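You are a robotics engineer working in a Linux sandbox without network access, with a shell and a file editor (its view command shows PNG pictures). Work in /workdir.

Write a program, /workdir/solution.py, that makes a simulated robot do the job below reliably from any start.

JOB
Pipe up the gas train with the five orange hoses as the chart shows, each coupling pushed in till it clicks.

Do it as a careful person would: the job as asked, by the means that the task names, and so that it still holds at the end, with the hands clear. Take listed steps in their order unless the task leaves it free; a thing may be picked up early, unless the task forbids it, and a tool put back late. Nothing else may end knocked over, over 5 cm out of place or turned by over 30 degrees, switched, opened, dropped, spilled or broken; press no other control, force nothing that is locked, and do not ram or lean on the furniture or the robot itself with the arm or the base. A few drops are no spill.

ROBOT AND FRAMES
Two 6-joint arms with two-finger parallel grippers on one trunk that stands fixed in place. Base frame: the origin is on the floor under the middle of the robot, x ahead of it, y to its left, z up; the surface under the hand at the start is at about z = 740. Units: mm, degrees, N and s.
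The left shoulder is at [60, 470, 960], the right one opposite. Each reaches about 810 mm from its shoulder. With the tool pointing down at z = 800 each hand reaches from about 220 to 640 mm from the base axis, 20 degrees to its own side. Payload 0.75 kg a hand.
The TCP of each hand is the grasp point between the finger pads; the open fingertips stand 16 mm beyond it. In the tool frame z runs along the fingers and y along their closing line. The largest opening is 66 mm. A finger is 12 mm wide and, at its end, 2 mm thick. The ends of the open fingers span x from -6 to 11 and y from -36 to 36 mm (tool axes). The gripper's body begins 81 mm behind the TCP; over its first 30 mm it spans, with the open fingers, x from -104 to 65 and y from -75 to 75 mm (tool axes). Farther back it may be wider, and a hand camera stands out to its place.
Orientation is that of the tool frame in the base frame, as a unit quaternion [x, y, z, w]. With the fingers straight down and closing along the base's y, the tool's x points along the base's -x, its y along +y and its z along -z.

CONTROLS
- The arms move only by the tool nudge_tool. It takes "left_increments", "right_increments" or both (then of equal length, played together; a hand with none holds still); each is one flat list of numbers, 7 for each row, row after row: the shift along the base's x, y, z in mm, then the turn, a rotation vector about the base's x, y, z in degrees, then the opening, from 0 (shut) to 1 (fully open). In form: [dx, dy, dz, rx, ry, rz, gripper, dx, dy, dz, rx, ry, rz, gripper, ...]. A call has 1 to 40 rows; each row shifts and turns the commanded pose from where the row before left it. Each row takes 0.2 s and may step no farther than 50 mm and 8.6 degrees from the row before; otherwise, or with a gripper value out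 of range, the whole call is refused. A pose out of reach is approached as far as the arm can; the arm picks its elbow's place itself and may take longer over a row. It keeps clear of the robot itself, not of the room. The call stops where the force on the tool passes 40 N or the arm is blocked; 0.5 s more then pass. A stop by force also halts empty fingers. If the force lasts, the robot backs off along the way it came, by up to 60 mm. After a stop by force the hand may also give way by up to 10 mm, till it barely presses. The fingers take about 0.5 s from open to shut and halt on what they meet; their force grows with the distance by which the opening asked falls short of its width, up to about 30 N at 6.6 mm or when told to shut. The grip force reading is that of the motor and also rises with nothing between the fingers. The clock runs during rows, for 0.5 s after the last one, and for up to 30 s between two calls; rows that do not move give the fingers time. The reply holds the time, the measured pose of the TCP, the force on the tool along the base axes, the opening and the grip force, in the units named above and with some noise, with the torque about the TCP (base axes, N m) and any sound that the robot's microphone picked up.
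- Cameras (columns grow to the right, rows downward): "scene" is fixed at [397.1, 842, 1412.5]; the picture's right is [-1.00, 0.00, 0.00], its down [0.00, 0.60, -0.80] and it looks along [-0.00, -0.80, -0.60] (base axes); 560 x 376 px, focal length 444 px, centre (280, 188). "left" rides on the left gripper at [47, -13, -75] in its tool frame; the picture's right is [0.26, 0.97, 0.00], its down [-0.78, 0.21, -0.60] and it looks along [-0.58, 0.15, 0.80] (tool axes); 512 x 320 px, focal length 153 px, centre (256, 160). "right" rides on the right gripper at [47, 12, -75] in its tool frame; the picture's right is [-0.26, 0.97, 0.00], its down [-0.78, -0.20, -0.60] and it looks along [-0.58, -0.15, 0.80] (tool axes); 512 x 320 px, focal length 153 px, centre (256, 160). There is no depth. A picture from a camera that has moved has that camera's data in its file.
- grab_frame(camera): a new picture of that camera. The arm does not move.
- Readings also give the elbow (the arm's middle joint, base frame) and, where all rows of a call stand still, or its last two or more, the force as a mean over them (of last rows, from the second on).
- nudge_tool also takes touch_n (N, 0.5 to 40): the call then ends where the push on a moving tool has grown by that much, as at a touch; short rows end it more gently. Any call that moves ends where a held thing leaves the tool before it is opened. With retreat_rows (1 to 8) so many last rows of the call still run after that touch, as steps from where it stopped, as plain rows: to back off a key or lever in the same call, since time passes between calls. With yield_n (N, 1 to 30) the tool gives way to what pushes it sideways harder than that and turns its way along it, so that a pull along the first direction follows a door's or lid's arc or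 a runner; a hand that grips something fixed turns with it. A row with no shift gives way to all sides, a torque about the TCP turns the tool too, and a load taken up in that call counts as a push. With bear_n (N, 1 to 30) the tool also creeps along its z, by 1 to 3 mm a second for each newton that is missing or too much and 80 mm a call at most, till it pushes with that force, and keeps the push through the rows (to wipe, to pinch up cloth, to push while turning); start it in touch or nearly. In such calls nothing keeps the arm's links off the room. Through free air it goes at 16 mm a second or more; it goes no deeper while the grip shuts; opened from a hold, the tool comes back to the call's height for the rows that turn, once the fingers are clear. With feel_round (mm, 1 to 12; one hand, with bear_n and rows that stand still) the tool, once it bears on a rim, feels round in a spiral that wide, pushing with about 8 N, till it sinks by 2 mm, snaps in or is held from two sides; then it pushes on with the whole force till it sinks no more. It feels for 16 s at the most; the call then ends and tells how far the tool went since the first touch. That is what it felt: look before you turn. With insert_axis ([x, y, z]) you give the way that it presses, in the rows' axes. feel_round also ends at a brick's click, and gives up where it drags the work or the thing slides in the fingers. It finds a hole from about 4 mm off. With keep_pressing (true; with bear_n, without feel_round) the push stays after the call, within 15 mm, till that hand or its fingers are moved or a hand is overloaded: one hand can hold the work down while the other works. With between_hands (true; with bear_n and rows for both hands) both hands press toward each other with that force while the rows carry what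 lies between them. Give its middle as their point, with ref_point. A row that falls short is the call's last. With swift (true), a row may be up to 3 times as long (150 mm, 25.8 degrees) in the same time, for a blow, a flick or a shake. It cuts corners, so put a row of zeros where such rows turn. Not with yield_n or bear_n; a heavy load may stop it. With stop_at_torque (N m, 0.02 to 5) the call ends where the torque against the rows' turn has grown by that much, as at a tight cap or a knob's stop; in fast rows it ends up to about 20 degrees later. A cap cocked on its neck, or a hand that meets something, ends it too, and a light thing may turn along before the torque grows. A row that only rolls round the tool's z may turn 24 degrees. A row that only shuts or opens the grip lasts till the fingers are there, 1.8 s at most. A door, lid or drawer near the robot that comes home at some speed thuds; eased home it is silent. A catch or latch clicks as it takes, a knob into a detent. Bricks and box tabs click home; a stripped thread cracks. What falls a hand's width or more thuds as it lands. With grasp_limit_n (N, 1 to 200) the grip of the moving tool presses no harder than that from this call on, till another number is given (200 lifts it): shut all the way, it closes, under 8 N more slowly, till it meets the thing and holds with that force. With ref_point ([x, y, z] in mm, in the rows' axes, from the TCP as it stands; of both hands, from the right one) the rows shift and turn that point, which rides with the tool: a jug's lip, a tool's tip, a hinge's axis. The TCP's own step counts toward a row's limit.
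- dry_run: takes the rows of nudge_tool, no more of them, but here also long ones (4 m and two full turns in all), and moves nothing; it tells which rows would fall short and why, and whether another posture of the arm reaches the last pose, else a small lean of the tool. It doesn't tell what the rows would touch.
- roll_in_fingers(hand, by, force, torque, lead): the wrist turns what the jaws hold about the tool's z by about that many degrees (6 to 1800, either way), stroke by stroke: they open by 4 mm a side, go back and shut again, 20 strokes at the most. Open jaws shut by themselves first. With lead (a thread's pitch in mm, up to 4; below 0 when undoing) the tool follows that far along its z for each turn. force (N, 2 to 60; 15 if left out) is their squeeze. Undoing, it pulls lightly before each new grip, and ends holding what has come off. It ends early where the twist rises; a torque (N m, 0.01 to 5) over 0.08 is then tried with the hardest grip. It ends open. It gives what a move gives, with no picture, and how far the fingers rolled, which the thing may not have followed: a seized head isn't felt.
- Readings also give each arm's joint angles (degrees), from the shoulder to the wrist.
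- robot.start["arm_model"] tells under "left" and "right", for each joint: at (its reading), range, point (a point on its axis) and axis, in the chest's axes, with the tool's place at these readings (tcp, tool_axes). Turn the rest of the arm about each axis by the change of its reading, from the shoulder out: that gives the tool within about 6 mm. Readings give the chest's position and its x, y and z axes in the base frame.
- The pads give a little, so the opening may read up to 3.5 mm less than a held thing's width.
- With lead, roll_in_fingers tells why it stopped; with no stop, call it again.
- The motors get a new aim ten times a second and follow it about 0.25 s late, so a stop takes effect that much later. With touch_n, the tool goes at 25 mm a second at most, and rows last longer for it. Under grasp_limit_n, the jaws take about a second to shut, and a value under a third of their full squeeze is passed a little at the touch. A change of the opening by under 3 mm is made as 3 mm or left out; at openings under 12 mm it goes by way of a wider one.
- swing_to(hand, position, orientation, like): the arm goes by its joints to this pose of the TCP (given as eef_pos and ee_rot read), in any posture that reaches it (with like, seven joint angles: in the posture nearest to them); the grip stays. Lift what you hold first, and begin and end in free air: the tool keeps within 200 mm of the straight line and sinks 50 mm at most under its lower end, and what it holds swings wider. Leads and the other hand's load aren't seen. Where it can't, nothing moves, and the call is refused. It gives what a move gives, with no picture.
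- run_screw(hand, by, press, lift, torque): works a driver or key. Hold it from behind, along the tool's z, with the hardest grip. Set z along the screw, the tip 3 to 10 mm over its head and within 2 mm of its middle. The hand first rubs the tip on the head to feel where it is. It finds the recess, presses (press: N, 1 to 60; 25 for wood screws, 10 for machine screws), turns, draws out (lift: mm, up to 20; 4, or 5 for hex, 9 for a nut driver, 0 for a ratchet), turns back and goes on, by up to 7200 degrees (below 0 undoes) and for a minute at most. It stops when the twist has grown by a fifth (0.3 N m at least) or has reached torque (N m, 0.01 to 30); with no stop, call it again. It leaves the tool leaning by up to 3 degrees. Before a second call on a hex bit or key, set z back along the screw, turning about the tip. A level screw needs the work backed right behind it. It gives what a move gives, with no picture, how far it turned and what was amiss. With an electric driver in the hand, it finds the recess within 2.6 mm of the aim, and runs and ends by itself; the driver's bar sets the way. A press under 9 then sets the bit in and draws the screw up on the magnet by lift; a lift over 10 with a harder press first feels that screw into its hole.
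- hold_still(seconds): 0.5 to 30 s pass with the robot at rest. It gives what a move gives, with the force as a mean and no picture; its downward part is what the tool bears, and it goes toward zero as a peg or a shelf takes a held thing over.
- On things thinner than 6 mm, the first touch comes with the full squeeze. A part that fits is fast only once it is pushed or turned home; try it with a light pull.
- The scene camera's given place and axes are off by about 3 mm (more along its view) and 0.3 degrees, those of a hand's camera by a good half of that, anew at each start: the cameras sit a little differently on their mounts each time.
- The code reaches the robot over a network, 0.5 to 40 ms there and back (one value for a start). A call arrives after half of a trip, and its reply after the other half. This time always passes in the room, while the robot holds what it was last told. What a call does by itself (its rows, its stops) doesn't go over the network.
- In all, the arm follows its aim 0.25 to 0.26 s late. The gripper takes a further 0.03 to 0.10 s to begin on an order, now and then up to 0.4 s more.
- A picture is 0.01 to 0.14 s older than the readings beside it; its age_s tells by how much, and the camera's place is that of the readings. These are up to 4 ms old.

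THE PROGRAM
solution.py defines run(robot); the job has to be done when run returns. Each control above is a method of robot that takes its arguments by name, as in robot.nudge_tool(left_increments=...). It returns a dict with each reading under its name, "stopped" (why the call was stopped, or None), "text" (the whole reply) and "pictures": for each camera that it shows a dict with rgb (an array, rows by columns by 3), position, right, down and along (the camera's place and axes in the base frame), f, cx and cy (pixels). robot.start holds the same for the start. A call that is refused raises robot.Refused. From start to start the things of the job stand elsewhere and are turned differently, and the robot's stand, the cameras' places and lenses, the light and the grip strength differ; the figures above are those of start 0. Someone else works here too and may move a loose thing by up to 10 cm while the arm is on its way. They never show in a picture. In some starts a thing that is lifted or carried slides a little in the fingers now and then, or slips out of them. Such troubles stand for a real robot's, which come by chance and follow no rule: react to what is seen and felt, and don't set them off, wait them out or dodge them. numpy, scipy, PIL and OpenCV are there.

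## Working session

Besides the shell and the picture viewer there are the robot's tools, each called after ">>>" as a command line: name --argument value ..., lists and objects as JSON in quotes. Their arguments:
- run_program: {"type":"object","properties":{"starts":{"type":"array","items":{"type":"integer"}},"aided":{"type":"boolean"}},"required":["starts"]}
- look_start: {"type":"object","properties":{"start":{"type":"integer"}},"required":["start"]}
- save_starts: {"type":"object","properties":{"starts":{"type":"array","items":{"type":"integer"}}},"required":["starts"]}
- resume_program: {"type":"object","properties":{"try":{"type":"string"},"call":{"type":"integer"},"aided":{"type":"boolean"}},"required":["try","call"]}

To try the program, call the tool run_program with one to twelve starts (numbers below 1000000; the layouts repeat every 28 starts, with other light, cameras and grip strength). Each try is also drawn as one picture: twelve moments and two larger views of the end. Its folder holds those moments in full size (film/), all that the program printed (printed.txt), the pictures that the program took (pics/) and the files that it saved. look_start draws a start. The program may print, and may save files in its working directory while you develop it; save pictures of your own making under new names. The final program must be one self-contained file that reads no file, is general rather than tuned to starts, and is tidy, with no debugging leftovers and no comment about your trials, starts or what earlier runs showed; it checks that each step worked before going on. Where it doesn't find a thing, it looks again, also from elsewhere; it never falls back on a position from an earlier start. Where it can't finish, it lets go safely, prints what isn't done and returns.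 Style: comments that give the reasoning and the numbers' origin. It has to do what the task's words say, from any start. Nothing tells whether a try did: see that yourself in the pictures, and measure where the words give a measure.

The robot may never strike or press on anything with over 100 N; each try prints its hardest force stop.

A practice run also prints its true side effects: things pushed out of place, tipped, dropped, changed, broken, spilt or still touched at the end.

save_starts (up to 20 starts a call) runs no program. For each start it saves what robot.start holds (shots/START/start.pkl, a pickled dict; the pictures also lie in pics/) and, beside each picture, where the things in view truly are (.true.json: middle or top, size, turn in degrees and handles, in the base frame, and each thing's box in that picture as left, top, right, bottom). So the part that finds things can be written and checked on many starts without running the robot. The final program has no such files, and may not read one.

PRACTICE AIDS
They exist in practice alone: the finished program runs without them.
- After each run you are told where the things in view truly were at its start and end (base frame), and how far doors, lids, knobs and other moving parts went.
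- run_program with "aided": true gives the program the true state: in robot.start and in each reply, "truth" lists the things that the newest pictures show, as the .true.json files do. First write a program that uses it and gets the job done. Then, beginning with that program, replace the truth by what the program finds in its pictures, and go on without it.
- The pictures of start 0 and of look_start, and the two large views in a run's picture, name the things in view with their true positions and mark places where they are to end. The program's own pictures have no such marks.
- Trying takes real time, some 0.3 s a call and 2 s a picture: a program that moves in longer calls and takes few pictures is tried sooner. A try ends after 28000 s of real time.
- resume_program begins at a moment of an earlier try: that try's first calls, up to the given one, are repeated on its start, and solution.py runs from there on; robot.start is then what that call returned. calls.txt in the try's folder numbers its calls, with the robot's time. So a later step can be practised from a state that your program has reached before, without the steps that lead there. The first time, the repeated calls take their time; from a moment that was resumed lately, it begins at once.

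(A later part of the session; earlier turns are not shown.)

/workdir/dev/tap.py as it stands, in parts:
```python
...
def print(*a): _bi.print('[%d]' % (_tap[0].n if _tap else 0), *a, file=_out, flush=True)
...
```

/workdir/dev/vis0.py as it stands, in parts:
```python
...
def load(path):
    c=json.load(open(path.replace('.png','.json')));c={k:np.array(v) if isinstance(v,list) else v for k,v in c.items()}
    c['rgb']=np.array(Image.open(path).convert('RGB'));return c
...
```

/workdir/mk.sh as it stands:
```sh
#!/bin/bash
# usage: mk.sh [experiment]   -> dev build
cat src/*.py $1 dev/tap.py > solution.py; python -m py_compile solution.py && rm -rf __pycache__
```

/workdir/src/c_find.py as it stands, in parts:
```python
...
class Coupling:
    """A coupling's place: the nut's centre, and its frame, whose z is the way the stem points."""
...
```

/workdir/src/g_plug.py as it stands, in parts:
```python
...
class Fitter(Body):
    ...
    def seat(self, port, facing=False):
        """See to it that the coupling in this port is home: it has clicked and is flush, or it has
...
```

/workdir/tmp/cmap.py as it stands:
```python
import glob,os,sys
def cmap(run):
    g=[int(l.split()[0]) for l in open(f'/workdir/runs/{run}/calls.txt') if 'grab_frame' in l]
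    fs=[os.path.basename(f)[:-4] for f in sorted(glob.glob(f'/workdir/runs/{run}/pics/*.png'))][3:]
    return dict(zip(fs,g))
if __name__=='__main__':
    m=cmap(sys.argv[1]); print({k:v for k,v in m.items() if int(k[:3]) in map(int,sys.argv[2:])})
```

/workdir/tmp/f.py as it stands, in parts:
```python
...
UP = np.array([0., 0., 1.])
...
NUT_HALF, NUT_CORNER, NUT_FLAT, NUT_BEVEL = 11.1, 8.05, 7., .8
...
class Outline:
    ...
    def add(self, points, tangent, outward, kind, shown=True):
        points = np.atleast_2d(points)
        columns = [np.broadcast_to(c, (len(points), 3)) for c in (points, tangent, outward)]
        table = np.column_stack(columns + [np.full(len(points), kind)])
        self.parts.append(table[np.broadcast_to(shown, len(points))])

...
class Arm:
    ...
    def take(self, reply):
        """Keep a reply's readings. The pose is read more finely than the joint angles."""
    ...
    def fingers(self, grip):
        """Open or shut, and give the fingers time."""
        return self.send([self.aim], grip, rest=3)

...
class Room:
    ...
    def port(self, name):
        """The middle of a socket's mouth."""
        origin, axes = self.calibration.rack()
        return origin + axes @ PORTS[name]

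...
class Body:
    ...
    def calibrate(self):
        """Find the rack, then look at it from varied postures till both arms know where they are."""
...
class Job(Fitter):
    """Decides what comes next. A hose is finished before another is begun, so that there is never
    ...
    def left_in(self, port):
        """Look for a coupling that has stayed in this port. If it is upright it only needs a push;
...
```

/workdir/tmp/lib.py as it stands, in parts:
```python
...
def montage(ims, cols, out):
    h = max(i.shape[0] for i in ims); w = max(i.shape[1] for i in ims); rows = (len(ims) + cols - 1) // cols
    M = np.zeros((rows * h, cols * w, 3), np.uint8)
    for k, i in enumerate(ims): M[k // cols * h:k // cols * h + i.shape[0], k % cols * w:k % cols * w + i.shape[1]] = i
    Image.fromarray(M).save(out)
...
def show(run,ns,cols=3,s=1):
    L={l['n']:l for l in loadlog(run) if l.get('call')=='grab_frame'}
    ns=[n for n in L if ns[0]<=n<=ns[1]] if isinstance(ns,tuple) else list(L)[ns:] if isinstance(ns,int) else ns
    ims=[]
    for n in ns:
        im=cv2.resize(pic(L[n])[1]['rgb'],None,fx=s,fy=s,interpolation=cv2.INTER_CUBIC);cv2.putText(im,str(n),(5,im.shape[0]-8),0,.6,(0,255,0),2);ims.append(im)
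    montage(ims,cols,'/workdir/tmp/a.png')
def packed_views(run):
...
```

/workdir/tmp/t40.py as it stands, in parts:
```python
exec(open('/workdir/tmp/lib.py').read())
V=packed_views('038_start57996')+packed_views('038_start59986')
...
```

View /workdir/runs/055_start209201/film.png

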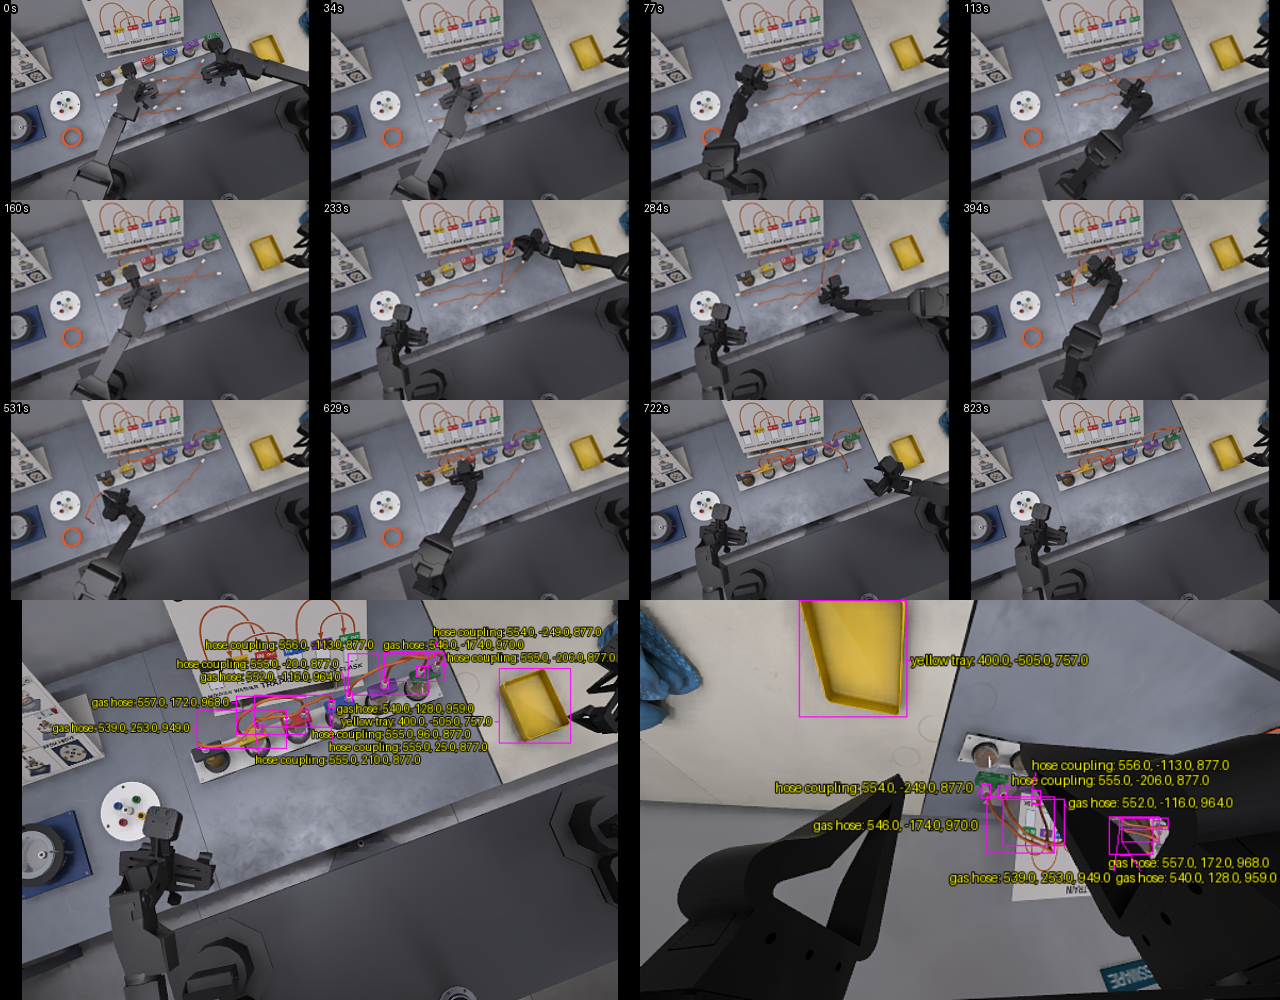

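>>> run_program --starts '[300038,301243,302449,303654,304859,306064,307269,308475,309662,310864,312075,313290]'

```text
start 300038: the program ran to its end; ended at 939 s after 661 calls; force stops 0; side effects: none; picture: runs/056_start300038/film.png
truly, at the start (base frame, mm): gas hose middle [253.0, 51.0, 744.0]; hose coupling middle [274.0, 232.0, 747.0], turned -7.0 degrees; hose coupling middle [230.0, -129.0, 747.0], turned 173.0 degrees; gas hose middle [278.0, -192.0, 744.0]; hose coupling middle [297.0, -11.0, 747.0], turned -7.0 degrees; hose coupling middle [256.0, -372.0, 747.0], turned 173.0 degrees; gas hose middle [416.0, -64.0, 746.0]; hose coupling middle [439.0, 116.0, 748.0], turned -10.0 degrees; hose coupling middle [398.0, -245.0, 747.0], turned 176.0 degrees; gas hose middle [351.0, -138.0, 744.0]; hose coupling middle [364.0, 43.0, 747.0], turned -5.0 degrees; hose coupling middle [335.0, -319.0, 747.0], turned 176.0 degrees; gas hose middle [424.0, 56.0, 744.0]; hose coupling middle [403.0, 236.0, 747.0], turned 6.0 degrees; hose coupling middle [443.0, -125.0, 747.0], turned -174.0 degrees
truly, at the end (base frame, mm): gas hose middle [511.0, 21.0, 968.0]; hose coupling middle [505.0, 105.0, 877.0], turned 68.0 degrees; hose coupling middle [505.0, -55.0, 877.0], turned 12.0 degrees; gas hose middle [502.0, -334.0, 971.0]; hose coupling middle [505.0, -262.0, 877.0], turned 55.0 degrees; hose coupling middle [504.0, -400.0, 877.0], turned 52.0 degrees; gas hose middle [507.0, -30.0, 965.0]; hose coupling middle [505.0, 60.0, 877.0], turned 122.0 degrees; hose coupling middle [505.0, -125.0, 877.0], turned 111.0 degrees; gas hose middle [507.0, -266.0, 964.0]; hose coupling middle [505.0, -170.0, 877.0], turned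 21.0 degrees; hose coupling middle [505.0, -356.0, 877.0], turned 51.0 degrees; gas hose middle [504.0, 91.0, 960.0]; hose coupling middle [505.0, 197.0, 877.0], turned 46.0 degrees; hose coupling middle [505.0, -11.0, 877.0], turned 70.0 degrees; sealing ring middle [285.0, 470.0, 746.0], turned -90.0 degrees

start 301243: the program ran to its end; ended at 835 s after 574 calls; force stops 0; side effects: none; picture: runs/056_start301243/film.png
truly, at the start (base frame, mm): gas hose middle [292.0, -51.0, 744.0]; hose coupling middle [288.0, 131.0, 747.0], turned 1.0 degrees; hose coupling middle [294.0, -232.0, 747.0], turned -179.0 degrees; gas hose middle [328.0, -222.0, 744.0]; hose coupling middle [319.0, -40.0, 747.0], turned 2.0 degrees; hose coupling middle [335.0, -403.0, 747.0], turned -177.0 degrees; gas hose middle [483.0, -75.0, 744.0]; hose coupling middle [488.0, 106.0, 747.0], turned -5.0 degrees; hose coupling middle [485.0, -257.0, 747.0], turned -179.0 degrees; gas hose middle [428.0, -227.0, 744.0]; hose coupling middle [461.0, -48.0, 747.0], turned -8.0 degrees; hose coupling middle [380.0, -402.0, 747.0], turned 164.0 degrees; gas hose middle [459.0, 40.0, 744.0]; hose coupling middle [479.0, 220.0, 747.0], turned -8.0 degrees; hose coupling middle [438.0, -141.0, 747.0], turned 173.0 degrees
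truly, at the end (base frame, mm): gas hose middle [560.0, -30.0, 964.0]; hose coupling middle [555.0, 61.0, 877.0], turned 123.0 degrees; hose coupling middle [555.0, -125.0, 877.0], turned 130.0 degrees; gas hose middle [555.0, -335.0, 971.0]; hose coupling middle [555.0, -262.0, 877.0], turned 50.0 degrees; hose coupling middle [554.0, -400.0, 877.0], turned 40.0 degrees; gas hose middle [554.0, 27.0, 968.0]; hose coupling middle [555.0, 105.0, 877.0], turned 102.0 degrees; hose coupling middle [555.0, -55.0, 877.0], turned 149.0 degrees; gas hose middle [542.0, -254.0, 961.0]; hose coupling middle [554.0, -355.0, 878.0], turned 91.0 degrees; hose coupling middle [555.0, -170.0, 877.0], turned 132.0 degrees; gas hose middle [556.0, 95.0, 961.0]; hose coupling middle [554.0, 197.0, 877.0], turned 129.0 degrees; hose coupling middle [555.0, -10.0, 877.0], turned 108.0 degrees; sealing ring middle [335.0, 470.0, 746.0], turned -90.0 degrees
Looking again: the nut is not between the fingers

start 302449: the program ran to its end; ended at 807 s after 566 calls; force stops 0; side effects: none; picture: runs/056_start302449/film.png
truly, at the start (base frame, mm): gas hose middle [322.0, 140.0, 744.0]; hose coupling middle [371.0, 315.0, 747.0], turned -16.0 degrees; hose coupling middle [270.0, -34.0, 747.0], turned 164.0 degrees; gas hose middle [427.0, -90.0, 751.0]; hose coupling middle [524.0, 63.0, 759.0], turned -33.0 degrees; hose coupling middle [328.0, -242.0, 747.0], turned 148.0 degrees; gas hose middle [430.0, 16.0, 744.0]; hose coupling middle [369.0, 186.0, 747.0], turned 21.0 degrees; hose coupling middle [481.0, -159.0, 747.0], turned -164.0 degrees; gas hose middle [415.0, -172.0, 744.0]; hose coupling middle [417.0, 10.0, 747.0], turned 2.0 degrees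; hose coupling middle [405.0, -353.0, 747.0], turned 178.0 degrees; gas hose middle [449.0, 101.0, 744.0]; hose coupling middle [419.0, 280.0, 747.0], turned 8.0 degrees; hose coupling middle [483.0, -77.0, 747.0], turned -166.0 degrees
truly, at the end (base frame, mm): gas hose middle [553.0, 150.0, 959.0]; hose coupling middle [555.0, 40.0, 877.0], turned 104.0 degrees; hose coupling middle [555.0, 247.0, 877.0], turned 137.0 degrees; gas hose middle [543.0, -205.0, 962.0]; hose coupling middle [554.0, -305.0, 877.0], turned 102.0 degrees; hose coupling middle [555.0, -119.0, 877.0], turned 134.0 degrees; gas hose middle [554.0, 15.0, 964.0]; hose coupling middle [555.0, 111.0, 877.0], turned 51.0 degrees; hose coupling middle [555.0, -75.0, 877.0], turned 64.0 degrees; gas hose middle [557.0, -285.0, 971.0]; hose coupling middle [555.0, -212.0, 877.0], turned 49.0 degrees; hose coupling middle [555.0, -349.0, 877.0], turned 41.0 degrees; gas hose middle [551.0, 71.0, 968.0]; hose coupling middle [555.0, 155.0, 877.0], turned 51.0 degrees; hose coupling middle [555.0, -5.0, 877.0], turned 71.0 degrees; reactor lid middle [505.0, 505.0, 760.0], turned -90.0 degrees

start 303654: the program ran to its end; ended at 858 s after 610 calls; force stops 0; side effects: none; picture: runs/056_start303654/film.png
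truly, at the start (base frame, mm): gas hose middle [246.0, 140.0, 744.0]; hose coupling middle [276.0, 319.0, 747.0], turned -10.0 degrees; hose coupling middle [214.0, -38.0, 747.0], turned 170.0 degrees; gas hose middle [243.0, -227.0, 744.0]; hose coupling middle [274.0, -48.0, 747.0], turned -10.0 degrees; hose coupling middle [210.0, -406.0, 747.0], turned 170.0 degrees; gas hose middle [307.0, -14.0, 744.0]; hose coupling middle [284.0, 166.0, 747.0], turned 6.0 degrees; hose coupling middle [326.0, -195.0, 747.0], turned -173.0 degrees; gas hose middle [396.0, -179.0, 744.0]; hose coupling middle [355.0, -2.0, 747.0], turned 13.0 degrees; hose coupling middle [434.0, -357.0, 747.0], turned -167.0 degrees; gas hose middle [395.0, 80.0, 744.0]; hose coupling middle [364.0, 259.0, 747.0], turned 9.0 degrees; hose coupling middle [423.0, -99.0, 747.0], turned -171.0 degrees
truly, at the end (base frame, mm): gas hose middle [504.0, 23.0, 968.0]; hose coupling middle [505.0, 104.0, 877.0], turned 49.0 degrees; hose coupling middle [505.0, -55.0, 877.0], turned 63.0 degrees; gas hose middle [504.0, -335.0, 971.0]; hose coupling middle [505.0, -262.0, 877.0], turned 60.0 degrees; hose coupling middle [505.0, -400.0, 877.0], turned 40.0 degrees; gas hose middle [507.0, 95.0, 960.0]; hose coupling middle [505.0, 197.0, 877.0], turned 129.0 degrees; hose coupling middle [505.0, -10.0, 877.0], turned 147.0 degrees; gas hose middle [509.0, -266.0, 964.0]; hose coupling middle [505.0, -170.0, 877.0], turned 49.0 degrees; hose coupling middle [505.0, -356.0, 877.0], turned 51.0 degrees; gas hose middle [509.0, -36.0, 964.0]; hose coupling middle [505.0, 60.0, 877.0], turned 51.0 degrees; hose coupling middle [505.0, -126.0, 877.0], turned 60.0 degrees; sealing ring middle [285.0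, 470.0, 746.0], turned -90.0 degrees

start 304859: the program ran to its end; ended at 820 s after 575 calls; force stops 0; side effects: none; picture: runs/056_start304859/film.png
truly, at the start (base frame, mm): gas hose middle [336.0, 231.0, 744.0]; hose coupling middle [370.0, 409.0, 747.0], turned -11.0 degrees; hose coupling middle [290.0, 55.0, 747.0], turned 164.0 degrees; gas hose middle [426.0, -79.0, 744.0]; hose coupling middle [493.0, 89.0, 747.0], turned -25.0 degrees; hose coupling middle [366.0, -251.0, 747.0], turned 162.0 degrees; gas hose middle [321.0, 146.0, 747.0]; hose coupling middle [341.0, 327.0, 747.0], turned -7.0 degrees; hose coupling middle [299.0, -34.0, 747.0], turned 174.0 degrees; gas hose middle [450.0, -44.0, 748.0]; hose coupling middle [409.0, 133.0, 747.0], turned 14.0 degrees; hose coupling middle [486.0, -223.0, 747.0], turned -169.0 degrees; gas hose middle [396.0, 101.0, 744.0]; hose coupling middle [427.0, 280.0, 747.0], turned -13.0 degrees; hose coupling middle [372.0, -79.0, 747.0], turned 173.0 degrees; hose chart middle [710.0, -11.0, 913.0], turned -95.0 degrees
truly, at the end (base frame, mm): gas hose middle [548.0, 241.0, 960.0]; hose coupling middle [555.0, 347.0, 877.0], turned 49.0 degrees; hose coupling middle [555.0, 139.0, 877.0], turned 61.0 degrees; gas hose middle [555.0, -111.0, 965.0]; hose coupling middle [554.0, -20.0, 877.0], turned 145.0 degrees; hose coupling middle [555.0, -205.0, 877.0], turned 130.0 degrees; gas hose middle [542.0, -171.0, 968.0]; hose coupling middle [554.0, -249.0, 877.0], turned 114.0 degrees; hose coupling middle [555.0, -113.0, 877.0], turned 133.0 degrees; gas hose middle [551.0, 172.0, 968.0]; hose coupling middle [555.0, 96.0, 877.0], turned -3.0 degrees; hose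 coupling middle [554.0, 254.0, 877.0], turned 121.0 degrees; gas hose middle [558.0, 119.0, 965.0]; hose coupling middle [555.0, 210.0, 877.0], turned 131.0 degrees; hose coupling middle [555.0, 25.0, 877.0], turned 129.0 degrees; yellow tray middle [400.0, -505.0, 757.0], turned -90.0 degrees

start 306064: the program ran to its end; ended at 823 s after 588 calls; force stops 0; side effects: none; picture: runs/056_start306064/film.png
truly, at the start (base frame, mm): gas hose middle [242.0, 177.0, 744.0]; hose coupling middle [263.0, 357.0, 747.0], turned -7.0 degrees; hose coupling middle [219.0, -3.0, 747.0], turned 173.0 degrees; gas hose middle [354.0, -97.0, 748.0]; hose coupling middle [272.0, 64.0, 748.0], turned 31.0 degrees; hose coupling middle [416.0, -267.0, 747.0], turned -162.0 degrees; gas hose middle [310.0, 30.0, 744.0]; hose coupling middle [308.0, 212.0, 747.0], turned 1.0 degrees; hose coupling middle [308.0, -151.0, 747.0], turned -179.0 degrees; gas hose middle [337.0, -157.0, 744.0]; hose coupling middle [392.0, 15.0, 747.0], turned -25.0 degrees; hose coupling middle [312.0, -336.0, 747.0], turned 179.0 degrees; gas hose middle [399.0, 158.0, 744.0]; hose coupling middle [379.0, 339.0, 747.0], turned 6.0 degrees; hose coupling middle [415.0, -22.0, 747.0], turned -174.0 degrees; hose chart middle [702.0, -24.0, 913.0], turned -105.0 degrees
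truly, at the end (base frame, mm): gas hose middle [501.0, 192.0, 960.0]; hose coupling middle [505.0, 297.0, 877.0], turned 62.0 degrees; hose coupling middle [505.0, 89.0, 877.0], turned 4.0 degrees; gas hose middle [505.0, -235.0, 971.0]; hose coupling middle [505.0, -162.0, 877.0], turned 48.0 degrees; hose coupling middle [504.0, -300.0, 877.0], turned 42.0 degrees; gas hose middle [507.0, 69.0, 965.0]; hose coupling middle [505.0, 160.0, 877.0], turned 129.0 degrees; hose coupling middle [505.0, -25.0, 877.0], turned 129.0 degrees; gas hose middle [494.0, -155.0, 961.0]; hose coupling middle [505.0, -255.0, 877.0], turned 101.0 degrees; hose coupling middle [505.0, -70.0, 877.0], turned 131.0 degrees; gas hose middle [510.0, 121.0, 968.0]; hose coupling middle [505.0, 205.0, 877.0], turned 51.0 degrees; hose coupling middle [505.0, 45.0, 877.0], turned 21.0 degrees; yellow tray middle [350.0, -555.0, 757.0], turned -90.0 degrees

start 307269: the program ran to its end; ended at 749 s after 527 calls; force stops 0; side effects: none; picture: runs/056_start307269/film.png
truly, at the start (base frame, mm): gas hose middle [298.0, 52.0, 744.0]; hose coupling middle [310.0, 234.0, 747.0], turned -4.0 degrees; hose coupling middle [282.0, -128.0, 747.0], turned 176.0 degrees; gas hose middle [326.0, -237.0, 744.0]; hose coupling middle [309.0, -56.0, 747.0], turned 5.0 degrees; hose coupling middle [340.0, -418.0, 747.0], turned -175.0 degrees; gas hose middle [431.0, -85.0, 746.0]; hose coupling middle [416.0, 96.0, 747.0], turned 5.0 degrees; hose coupling middle [435.0, -267.0, 748.0], turned -180.0 degrees; gas hose middle [443.0, -227.0, 744.0]; hose coupling middle [399.0, -51.0, 747.0], turned 14.0 degrees; hose coupling middle [485.0, -403.0, 747.0], turned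 -166.0 degrees; gas hose middle [458.0, -16.0, 744.0]; hose coupling middle [442.0, 165.0, 747.0], turned 4.0 degrees; hose coupling middle [470.0, -197.0, 747.0], turned -175.0 degrees; hose chart middle [728.0, -213.0, 913.0], turned -90.0 degrees
truly, at the end (base frame, mm): gas hose middle [558.0, -31.0, 964.0]; hose coupling middle [555.0, 60.0, 877.0], turned 148.0 degrees; hose coupling middle [555.0, -125.0, 877.0], turned 130.0 degrees; gas hose middle [548.0, -324.0, 970.0]; hose coupling middle [555.0, -399.0, 877.0], turned 130.0 degrees; hose coupling middle [556.0, -263.0, 878.0], turned 133.0 degrees; gas hose middle [552.0, 90.0, 960.0]; hose coupling middle [555.0, 197.0, 877.0], turned 48.0 degrees; hose coupling middle [555.0, -11.0, 877.0], turned 42.0 degrees; gas hose middle [551.0, -265.0, 964.0]; hose coupling middle [555.0, -170.0, 877.0], turned 80.0 degrees; hose coupling middle [554.0, -356.0, 877.0], turned 25.0 degrees; gas hose middle [562.0, 22.0, 968.0]; hose coupling middle [555.0, 105.0, 877.0], turned 49.0 degrees; hose coupling middle [555.0, -55.0, 877.0], turned 38.0 degrees; sealing ring middle [335.0, 470.0, 746.0], turned -90.0 degrees

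start 308475: the program ran to its end; ended at 752 s after 530 calls; force stops 0; side effects: none; picture: runs/056_start308475/film.png
truly, at the start (base frame, mm): gas hose middle [297.0, 24.0, 744.0]; hose coupling middle [295.0, 206.0, 747.0], turned 0.0 degrees; hose coupling middle [296.0, -157.0, 747.0], turned -180.0 degrees; gas hose middle [336.0, -225.0, 747.0]; hose coupling middle [307.0, -46.0, 748.0], turned 12.0 degrees; hose coupling middle [346.0, -405.0, 747.0], turned -179.0 degrees; gas hose middle [354.0, -71.0, 744.0]; hose coupling middle [410.0, 102.0, 747.0], turned -18.0 degrees; hose coupling middle [295.0, -243.0, 747.0], turned 162.0 degrees; gas hose middle [488.0, -192.0, 744.0]; hose coupling middle [488.0, -10.0, 747.0], turned -1.0 degrees; hose coupling middle [484.0, -373.0, 747.0], turned 179.0 degrees; gas hose middle [457.0, 0.0, 744.0]; hose coupling middle [440.0, 181.0, 747.0], turned 5.0 degrees; hose coupling middle [470.0, -181.0, 747.0], turned -175.0 degrees; hose chart middle [736.0, -75.0, 913.0], turned -102.0 degrees
truly, at the end (base frame, mm): gas hose middle [556.0, 71.0, 968.0]; hose coupling middle [555.0, 155.0, 877.0], turned 50.0 degrees; hose coupling middle [555.0, -5.0, 877.0], turned 39.0 degrees; gas hose middle [556.0, -285.0, 971.0]; hose coupling middle [555.0, -212.0, 877.0], turned 49.0 degrees; hose coupling middle [555.0, -350.0, 877.0], turned 41.0 degrees; gas hose middle [543.0, -206.0, 962.0]; hose coupling middle [554.0, -306.0, 877.0], turned 103.0 degrees; hose coupling middle [555.0, -120.0, 877.0], turned 134.0 degrees; gas hose middle [553.0, 145.0, 961.0]; hose coupling middle [554.0, 247.0, 877.0], turned 130.0 degrees; hose coupling middle [555.0, 40.0, 877.0],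 turned 140.0 degrees; gas hose middle [558.0, 15.0, 964.0]; hose coupling middle [555.0, 110.0, 877.0], turned 51.0 degrees; hose coupling middle [555.0, -75.0, 877.0], turned 61.0 degrees; reactor lid middle [505.0, 505.0, 760.0], turned -90.0 degrees

start 309662: the program ran to its end; ended at 2082 s after 1324 calls; force stops 0; side effects: none; picture: runs/056_start309662/film.png
truly, at the start (base frame, mm): gas hose middle [251.0, 101.0, 744.0]; hose coupling middle [278.0, 281.0, 747.0], turned -9.0 degrees; hose coupling middle [221.0, -78.0, 747.0], turned 171.0 degrees; gas hose middle [374.0, 5.0, 745.0]; hose coupling middle [356.0, 186.0, 747.0], turned 4.0 degrees; hose coupling middle [397.0, -175.0, 751.0], turned -171.0 degrees; gas hose middle [411.0, 30.0, 751.0]; hose coupling middle [438.0, 209.0, 748.0], turned -14.0 degrees; hose coupling middle [372.0, -146.0, 748.0], turned 176.0 degrees; gas hose middle [387.0, -135.0, 747.0]; hose coupling middle [429.0, 41.0, 748.0], turned -16.0 degrees; hose coupling middle [339.0, -310.0, 747.0], turned 163.0 degrees; gas hose middle [408.0, 73.0, 746.0]; hose coupling middle [391.0, 252.0, 748.0], turned 9.0 degrees; hose coupling middle [407.0, -108.0, 748.0], turned -179.0 degrees; hose chart middle [678.0, -73.0, 913.0], turned -99.0 degrees
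truly, at the end (base frame, mm): gas hose middle [505.0, 65.0, 965.0]; hose coupling middle [505.0, 160.0, 878.0], turned 51.0 degrees; hose coupling middle [505.0, -26.0, 877.0], turned 36.0 degrees; gas hose middle [503.0, -165.0, 964.0]; hose coupling middle [505.0, -70.0, 877.0], turned 40.0 degrees; hose coupling middle [504.0, -256.0, 877.0], turned 57.0 degrees; gas hose middle [503.0, 192.0, 960.0]; hose coupling middle [505.0, 297.0, 877.0], turned -32.0 degrees; hose coupling middle [504.0, 89.0, 877.0], turned 124.0 degrees; gas hose middle [394.0, -116.0, 744.0]; hose coupling middle [430.0, 62.0, 747.0], turned -10.0 degrees; hose coupling middle [343.0, -290.0, 747.0], turned 161.0 degrees; gas hose middle [480.0, 119.0, 967.0]; hose coupling middle [505.0, 205.0, 877.0], turned -10.0 degrees; hose coupling middle [497.0, 42.0, 885.0], turned -177.0 degrees; sealing ring middle [285.0, 570.0, 746.0], turned -90.0 degrees
Looking again: the coupling does not latch
Looking again: the coupling does not stand in its socket
Looking again: the hose's loose end is not seen within reach
Looking again: the hose's loose end is not seen within reach
Looking again: the coupling does not latch
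Looking again: the coupling does not latch
Looking again: the coupling does not latch
Looking again: the coupling does not latch
Looking again: the coupling does not latch
Looking again: the coupling does not latch
Looking again: the coupling does not latch
Looking again: the coupling does not latch
Not done: TRAP OUT
Not done: BUBBLER IN
Not done: FLASK OUT

start 310864: the program ran to its end; ended at 1082 s after 730 calls; force stops 0; side effects: none; picture: runs/056_start310864/film.png
truly, at the start (base frame, mm): gas hose middle [320.0, -60.0, 744.0]; hose coupling middle [334.0, 121.0, 747.0], turned -4.0 degrees; hose coupling middle [302.0, -241.0, 747.0], turned 174.0 degrees; gas hose middle [385.0, -101.0, 748.0]; hose coupling middle [481.0, 52.0, 755.0], turned -36.0 degrees; hose coupling middle [311.0, -265.0, 747.0], turned 164.0 degrees; gas hose middle [490.0, -9.0, 755.0]; hose coupling middle [363.0, 120.0, 747.0], turned 43.0 degrees; hose coupling middle [617.0, -136.0, 751.0], turned -134.0 degrees; gas hose middle [359.0, -203.0, 748.0]; hose coupling middle [273.0, -44.0, 748.0], turned 30.0 degrees; hose coupling middle [434.0, -368.0, 747.0], turned -156.0 degrees; gas hose middle [462.0, 79.0, 744.0]; hose coupling middle [483.0, 260.0, 747.0], turned -7.0 degrees; hose coupling middle [439.0, -101.0, 747.0], turned 173.0 degrees
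truly, at the end (base frame, mm): gas hose middle [558.0, 92.0, 960.0]; hose coupling middle [555.0, 197.0, 877.0], turned 53.0 degrees; hose coupling middle [555.0, -10.0, 877.0], turned 41.0 degrees; gas hose middle [553.0, -31.0, 965.0]; hose coupling middle [554.0, 61.0, 877.0], turned 123.0 degrees; hose coupling middle [555.0, -125.0, 877.0], turned 131.0 degrees; gas hose middle [556.0, 22.0, 968.0]; hose coupling middle [555.0, 105.0, 877.0], turned 51.0 degrees; hose coupling middle [555.0, -55.0, 877.0], turned 76.0 degrees; gas hose middle [554.0, -332.0, 970.0]; hose coupling middle [555.0, -262.0, 877.0], turned -70.0 degrees; hose coupling middle [555.0, -400.0, 877.0], turned 151.0 degrees; gas hose middle [545.0, -256.0, 963.0]; hose coupling middle [555.0, -355.0, 877.0], turned 157.0 degrees; hose coupling middle [555.0, -170.0, 877.0], turned 134.0 degrees; sealing ring middle [335.0, 470.0, 746.0], turned -90.0 degrees

start 312075: the program ran to its end; ended at 815 s after 561 calls; force stops 0; side effects: none; picture: runs/056_start312075/film.png
truly, at the start (base frame, mm): gas hose middle [316.0, 297.0, 744.0]; hose coupling middle [351.0, 475.0, 747.0], turned -12.0 degrees; hose coupling middle [277.0, 119.0, 747.0], turned 168.0 degrees; gas hose middle [327.0, -68.0, 744.0]; hose coupling middle [319.0, 113.0, 747.0], turned 2.0 degrees; hose coupling middle [332.0, -250.0, 747.0], turned -178.0 degrees; gas hose middle [388.0, 243.0, 744.0]; hose coupling middle [400.0, 424.0, 747.0], turned -4.0 degrees; hose coupling middle [373.0, 62.0, 747.0], turned 176.0 degrees; gas hose middle [460.0, 63.0, 747.0]; hose coupling middle [463.0, 245.0, 748.0], turned 0.0 degrees; hose coupling middle [449.0, -118.0, 747.0], turned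 176.0 degrees; gas hose middle [473.0, 183.0, 744.0]; hose coupling middle [501.0, 362.0, 747.0], turned -9.0 degrees; hose coupling middle [443.0, 3.0, 747.0], turned 171.0 degrees
truly, at the end (base frame, mm): gas hose middle [553.0, 242.0, 961.0]; hose coupling middle [555.0, 347.0, 877.0], turned 49.0 degrees; hose coupling middle [555.0, 140.0, 877.0], turned 34.0 degrees; gas hose middle [541.0, -170.0, 967.0]; hose coupling middle [554.0, -249.0, 877.0], turned 100.0 degrees; hose coupling middle [556.0, -113.0, 877.0], turned 133.0 degrees; gas hose middle [553.0, 182.0, 968.0]; hose coupling middle [555.0, 96.0, 877.0], turned 110.0 degrees; hose coupling middle [555.0, 254.0, 877.0], turned 135.0 degrees; gas hose middle [549.0, 119.0, 964.0]; hose coupling middle [554.0, 210.0, 877.0], turned 128.0 degrees; hose coupling middle [555.0, 25.0, 877.0], turned 131.0 degrees; gas hose middle [540.0, -103.0, 960.0]; hose coupling middle [554.0, -205.0, 877.0], turned 140.0 degrees; hose coupling middle [555.0, -20.0, 877.0], turned 82.0 degrees; yellow tray middle [400.0, -505.0, 757.0], turned -90.0 degrees

start 313290: the program ran to its end; ended at 940 s after 654 calls; force stops 0; side effects: none; picture: runs/056_start313290/film.png
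truly, at the start (base frame, mm): gas hose middle [267.0, 59.0, 744.0]; hose coupling middle [259.0, 240.0, 747.0], turned 2.0 degrees; hose coupling middle [272.0, -123.0, 747.0], turned -178.0 degrees; gas hose middle [329.0, -123.0, 744.0]; hose coupling middle [311.0, 58.0, 747.0], turned 5.0 degrees; hose coupling middle [344.0, -304.0, 747.0], turned -175.0 degrees; gas hose middle [559.0, 29.0, 825.0]; hose coupling middle [429.0, -29.0, 758.0], turned -86.0 degrees; hose coupling middle [690.0, 95.0, 761.0], turned 139.0 degrees; gas hose middle [440.0, -51.0, 769.0]; hose coupling middle [447.0, 126.0, 750.0], turned -29.0 degrees; hose coupling middle [434.0, -230.0, 749.0], turned -166.0 degrees; gas hose middle [430.0, -54.0, 765.0]; hose coupling middle [497.0, 112.0, 749.0], turned -46.0 degrees; hose coupling middle [377.0, -226.0, 748.0], turned 179.0 degrees; hose chart middle [740.0, -116.0, 913.0], turned -101.0 degrees
truly, at the end (base frame, mm): gas hose middle [558.0, 77.0, 968.0]; hose coupling middle [555.0, 155.0, 877.0], turned 145.0 degrees; hose coupling middle [555.0, -5.0, 877.0], turned 129.0 degrees; gas hose middle [555.0, 140.0, 960.0]; hose coupling middle [555.0, 247.0, 877.0], turned 50.0 degrees; hose coupling middle [555.0, 39.0, 877.0], turned 58.0 degrees; gas hose middle [549.0, 19.0, 964.0]; hose coupling middle [555.0, -76.0, 877.0], turned -130.0 degrees; hose coupling middle [554.0, 111.0, 877.0], turned -12.0 degrees; gas hose middle [559.0, -278.0, 970.0]; hose coupling middle [555.0, -213.0, 877.0], turned 98.0 degrees; hose coupling middle [555.0, -350.0, 877.0], turned -161.0 degrees; gas hose middle [546.0, -208.0, 964.0]; hose coupling middle [554.0, -305.0, 877.0], turned 170.0 degrees; hose coupling middle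 [555.0, -120.0, 877.0], turned -176.0 degrees; yellow tray middle [400.0, -605.0, 757.0], turned -90.0 degrees
```

```bash
cd /workdir && ls runs/056_start309662/pics | grep png | awk -F_ '$1>=380 && $1<=800' | tr '\n' ' ' | sed 's/.png//g;s/_left/l/g;s/_right/r/g;s/_scene/s/g'; echo; grep -v "nudge_tool\|grab_frame\|swing" runs/056_start309662/calls.txt | head
```

```text
380l 382l 384l 387l 389l 391l 394l 412l 428l 431l 433l 437r 439r 442l 444l 447l 451l 456l 458l 463l 485l 491l 493l 495l 496s 498l 500l 503r 505r 507r 510r 512r 514r 519r 533r 539r 547l 553l 559l 563l 572l 579r 587r 597l 605l 615r 623r 630l 634l 640l 642l 644l 646l 647s 649l 651l 655l 657l 660r 661s 664l 666l 668l 670l 672l 673s 676r 679l 682r 685l 687l 688s 690l 692l 694l 698r 706r 714l 722l 728l 736l 743r 750r 757l 764l 770l 777l 787l 794l 800l 
```

View /workdir/runs/056_start309662/film.png

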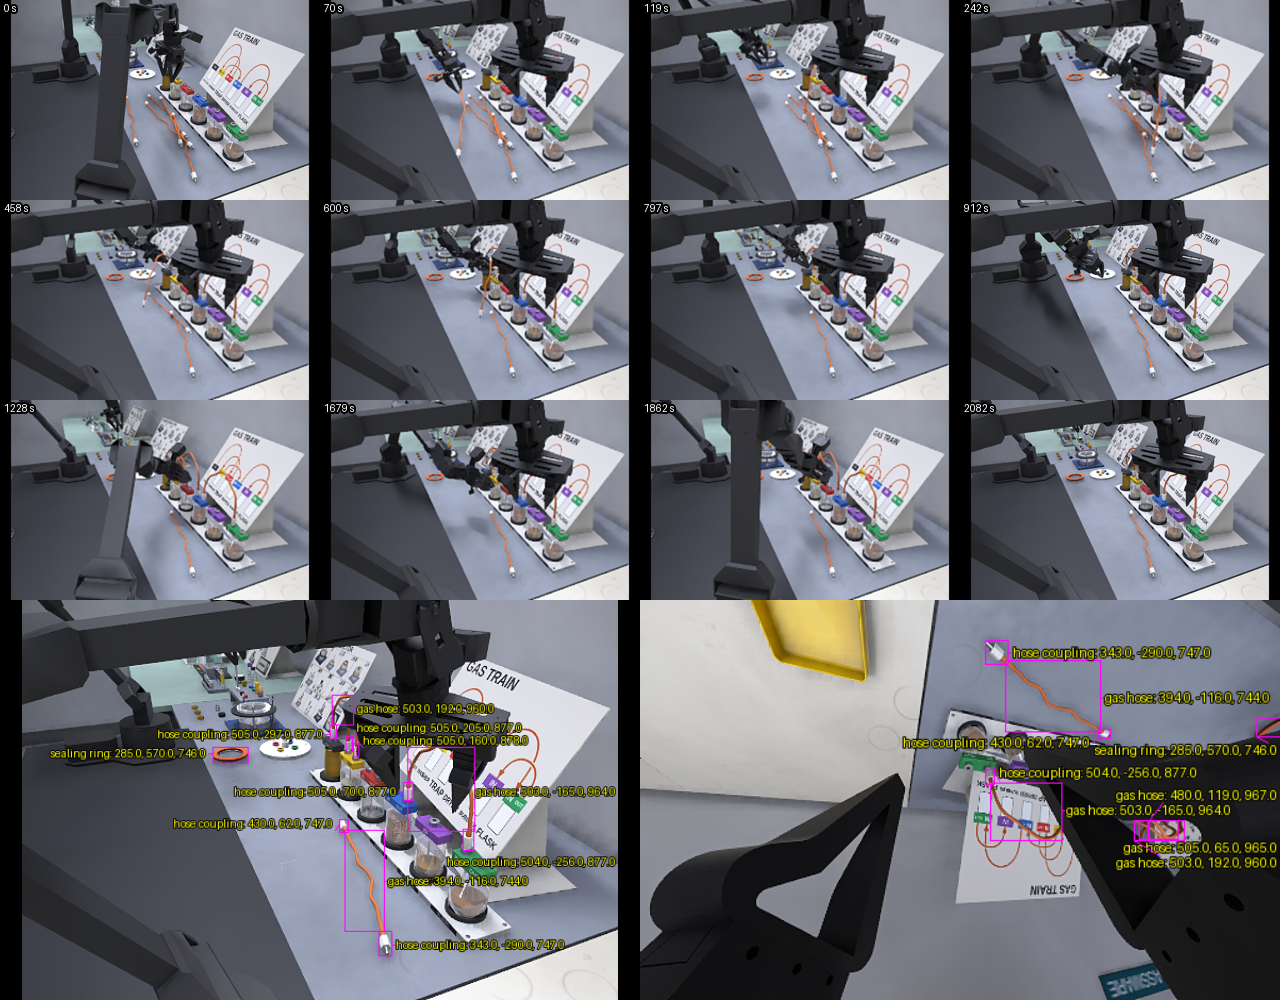

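```bash
cd /workdir && python - <<'EOF'
exec(open('/workdir/tmp/lib.py').read())
ims=[]
for n in (512,514,519,533,539,547,553,563,579,630,698,714):
    f=glob.glob(f'runs/056_start309662/pics/{n}_*.png')[0]
    a=np.array(Image.open(f).convert('RGB'))[::-1,::-1][140:310,176:336].copy()
    a=cv2.resize(a,None,fx=2,fy=2,interpolation=cv2.INTER_CUBIC);cv2.putText(a,os.path.basename(f)[:-4],(5,20),0,.6,(0,255,0),2);ims.append(a)
montage(ims,4,'tmp/a.png')
EOF
python tmp/cmap.py 056_start309662 512 514 519 533 539 547 553 563 572 579 587 597 605 615 623 630 634 640 694 698 706
```

```text
{'512_right': 746, '514_right': 754, '519_right': 761, '533_right': 768, '539_right': 773, '547_left': 779, '553_left': 783, '563_left': 795, '572_left': 803, '579_right': 812, '587_right': 820, '597_left': 826, '605_left': 834, '615_right': 838, '623_right': 846, '630_left': 850, '634_left': 858, '640_left': 863, '694_left': 1041, '698_right': 1048, '706_right': 1054}
```

View /workdir/tmp/a.png

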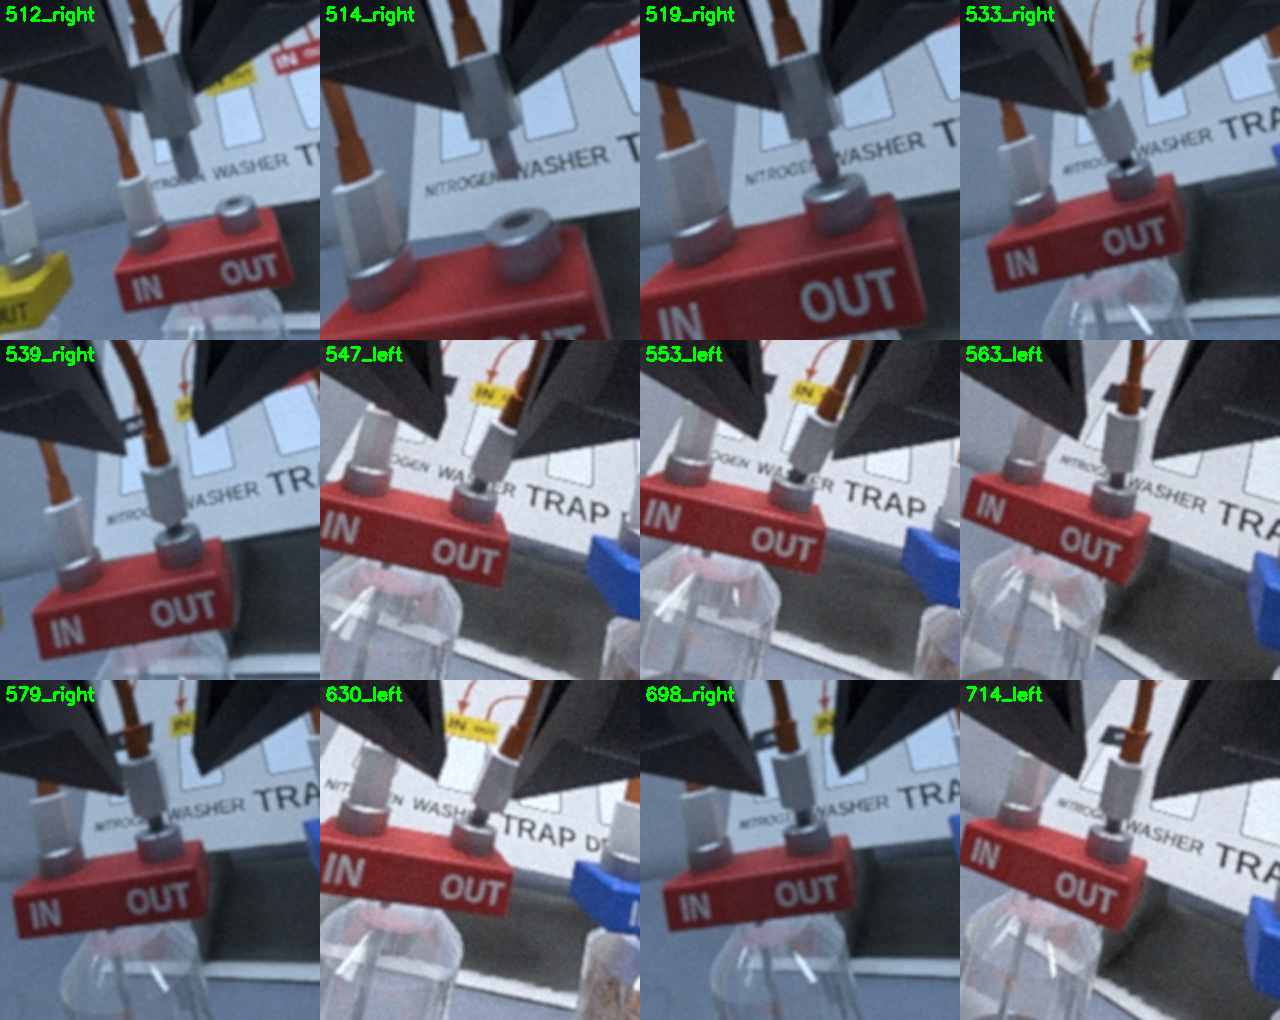

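```bash
cd /workdir && sed -n 772,780p runs/056_start309662/calls.txt | tr '\n' ';' && cat > dev/e48.py <<'EOF'

def fresh(robot, plugged):
    start = robot.start; robot.start = _pk.load(open('/workdir/shots/0/start.pkl', 'rb'))
    job = Job(robot); robot.start = start
    r = robot.hold_still(seconds=.5)
    for a in job.arms.values(): a.take(r); a.aim = a.read.copy(); a.fingers(1.)
    job.room.plugged = set(plugged)
    job.calibrate(); job.calibrate = lambda: None
    job.home = set(plugged); job.latched = set(plugged)
    return job

def run(robot):
    job = fresh(robot, ['NITROGEN OUT', 'TRAP IN', 'WASHER IN', 'WASHER OUT', 'DRYER IN', 'DRYER OUT', 'FLASK IN'])
    for k in range(2):
        print('left_in', job.left_in('TRAP OUT') is not None, 'TRAP OUT' in job.room.plugged); job.room.plugged.discard('TRAP OUT')
        job.truth('at', Coupling(job.room.port('TRAP OUT') + UP * NUT_HALF, -UP))
    job.room.plugged.add('TRAP OUT')
    try: job.seat('TRAP OUT')
    except Trouble as t: print('Trouble', t)
EOF
./mk.sh dev/e48.py; sed -n '/^def coupling_score/,/^def find_couplings/p' src/c_find.py | head -40; sed -n '/^class Coupling/,/^def surest/p' src/c_find.py | grep -A6 "def fit\|def __init__" | head -40
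```

```text
772 1183.5 s nudge_tool;773 1183.5 s grab_frame;774 1184.9 s nudge_tool;775 1187.2 s nudge_tool;776 1188.7 s nudge_tool;777 1190.3 s nudge_tool;778 1191.8 s nudge_tool;779 1191.8 s grab_frame;780 1193.2 s nudge_tool;def coupling_score(views, centres, axes):
    """The views' joint support for couplings at these places; near views that see them side-on count most."""
    support, weights = 0, .3
    for view in views:
        rears, sight = centres - axes * NUT_HALF, unit(centres - view.eye)
        pixels, normal = view.project(rears), np.cross(axes, sight)
        along, across = view.project(rears + axes) - pixels, view.project(rears + unit(normal)) - pixels
        shown = view.sees(centres) & view.sees(rears - axes * 12)
        weight = shown * np.minimum(2 * norm(along, axis=-1), 1) * norm(normal, axis=-1)
        support, weights = support + weight * end_score(view, pixels, along, across), weights + weight
    return support / weights


def hose_ends(view):
    """Pixels and picture directions of all that looks like a hose's end."""
    solid = (view.orange > .5).astype(np.uint8)
    rim = cv2.morphologyEx(solid, cv2.MORPH_GRADIENT, np.ones((2, 2), np.uint8)) > 0
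    hose_red = cv2.dilate(view.red * solid, np.ones((3, 3), np.uint8))
    bright = cv2.dilate(view.pale, np.ones((5, 5), np.uint8)) > .5 * hose_red
    pixels = np.argwhere(rim & bright & (view.clear > 0))[:, ::-1].astype(np.float32)
    # The hose's width gives the scale; its direction is sought.
    radius = cv2.dilate(cv2.distanceTransform(solid, cv2.DIST_L2, 3), np.ones((9, 9), np.uint8))
    scale = np.maximum(sample(radius, pixels) - .3, 1.1)[:, None, None] / SLEEVE_RADII[1]
    ways = np.array([heading(a)[:2] for a in np.arange(24) * 15 * DEG], np.float32)
    scores = np.max([end_score(view, pixels[:, None], ways * scale * size, ways[:, ::-1] * [-1, 1] * scale)
                     for size in (.6, 1.)], 0) if len(pixels) else np.zeros((0, 1))
    ends = []
    for k in np.argsort(-scores.max(1)):
        if scores[k].max() < .3 or len(ends) == 24:
            break
        way = ways[scores[k].argmax()]
        if all(norm(pixels[k] - p) > 12 * scale[k].item() or way @ w < 0 for p, w in ends):
            ends.append((pixels[k], way))
    return ends


def find_couplings(views, allowed):
    def __init__(self, centre, axis, flat=UP):
        across = unit(np.cross(flat + [1e-3, 2e-3, 0], axis))
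        self.centre, self.frame = centre, np.c_[across, np.cross(axis, across), axis]
        self.score, self.trouble = 0., 0.  # how surely it is seen, and how awkwardly it lies

    @property
    def tip(self):
--
    def fit(self, views, shift, spin, reach=4, axes=np.eye(3)):
        """A copy refined by the edges in the views; its score is the share of edges found. shift and
        spin (degrees) are the doubts in its place and turn: one number, or one for each of the axes."""
        prior = np.zeros((6, 6))
        prior[:3, :3] = axes * np.square(shift) @ axes.T
        prior[3:, 3:] = axes * np.square(spin) @ axes.T * DEG**2 + np.outer(self.axis, self.axis) * (6 * DEG)**2
        schedule = [step for step in [(9, 4.5), (6, 2.5), (4, 1.5), (3, .8), (2, .5), (2, .5)] if step[0] <= reach]
--
    def fit_any_roll(self, *how):
        """The same where it is not known which way the nut's flats face."""
        return surest(Coupling(self.centre, self.axis, turn(self.axis * roll * DEG) @ self.frame[:, 1]).fit(*how)
                      for roll in (0, 15, 30, 45))

    def laid(self):
        """Flat on the table, if it seems nearly so: the table tells better than a picture."""
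```

>>> resume_program --try "056_start309662" --call 774 --aided true

```text
start 309662: the program ran to its end; ended at 1231 s after 35 calls; force stops 0; side effects: none; picture: runs/057_start309662/film.png
truly, at the start (base frame, mm): gas hose middle [251.0, 101.0, 744.0]; hose coupling middle [278.0, 281.0, 747.0], turned -9.0 degrees; hose coupling middle [221.0, -78.0, 747.0], turned 171.0 degrees; gas hose middle [374.0, 5.0, 745.0]; hose coupling middle [356.0, 186.0, 747.0], turned 4.0 degrees; hose coupling middle [397.0, -175.0, 751.0], turned -171.0 degrees; gas hose middle [411.0, 30.0, 751.0]; hose coupling middle [438.0, 209.0, 748.0], turned -14.0 degrees; hose coupling middle [372.0, -146.0, 748.0], turned 176.0 degrees; gas hose middle [387.0, -135.0, 747.0]; hose coupling middle [429.0, 41.0, 748.0], turned -16.0 degrees; hose coupling middle [339.0, -310.0, 747.0], turned 163.0 degrees; gas hose middle [408.0, 73.0, 746.0]; hose coupling middle [391.0, 252.0, 748.0], turned 9.0 degrees; hose coupling middle [407.0, -108.0, 748.0], turned -179.0 degrees; hose chart middle [678.0, -73.0, 913.0], turned -99.0 degrees
truly, at the end (base frame, mm): gas hose middle [505.0, 65.0, 965.0]; hose coupling middle [505.0, 160.0, 878.0], turned 51.0 degrees; hose coupling middle [505.0, -26.0, 877.0], turned 36.0 degrees; gas hose middle [503.0, -165.0, 964.0]; hose coupling middle [505.0, -70.0, 877.0], turned 40.0 degrees; hose coupling middle [504.0, -256.0, 877.0], turned 57.0 degrees; gas hose middle [504.0, 193.0, 961.0]; hose coupling middle [505.0, 297.0, 877.0], turned -32.0 degrees; hose coupling middle [504.0, 90.0, 877.0], turned 125.0 degrees; gas hose middle [394.0, -116.0, 744.0]; hose coupling middle [430.0, 62.0,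 747.0], turned -10.0 degrees; hose coupling middle [343.0, -290.0, 747.0], turned 161.0 degrees; gas hose middle [449.0, 109.0, 891.0]; hose coupling middle [505.0, 204.0, 877.0], turned -9.0 degrees; hose coupling middle [390.0, 19.0, 762.0], turned 130.0 degrees; hose chart middle [678.0, -73.0, 913.0], turned -99.0 degrees
real 48 s, 35 calls
```

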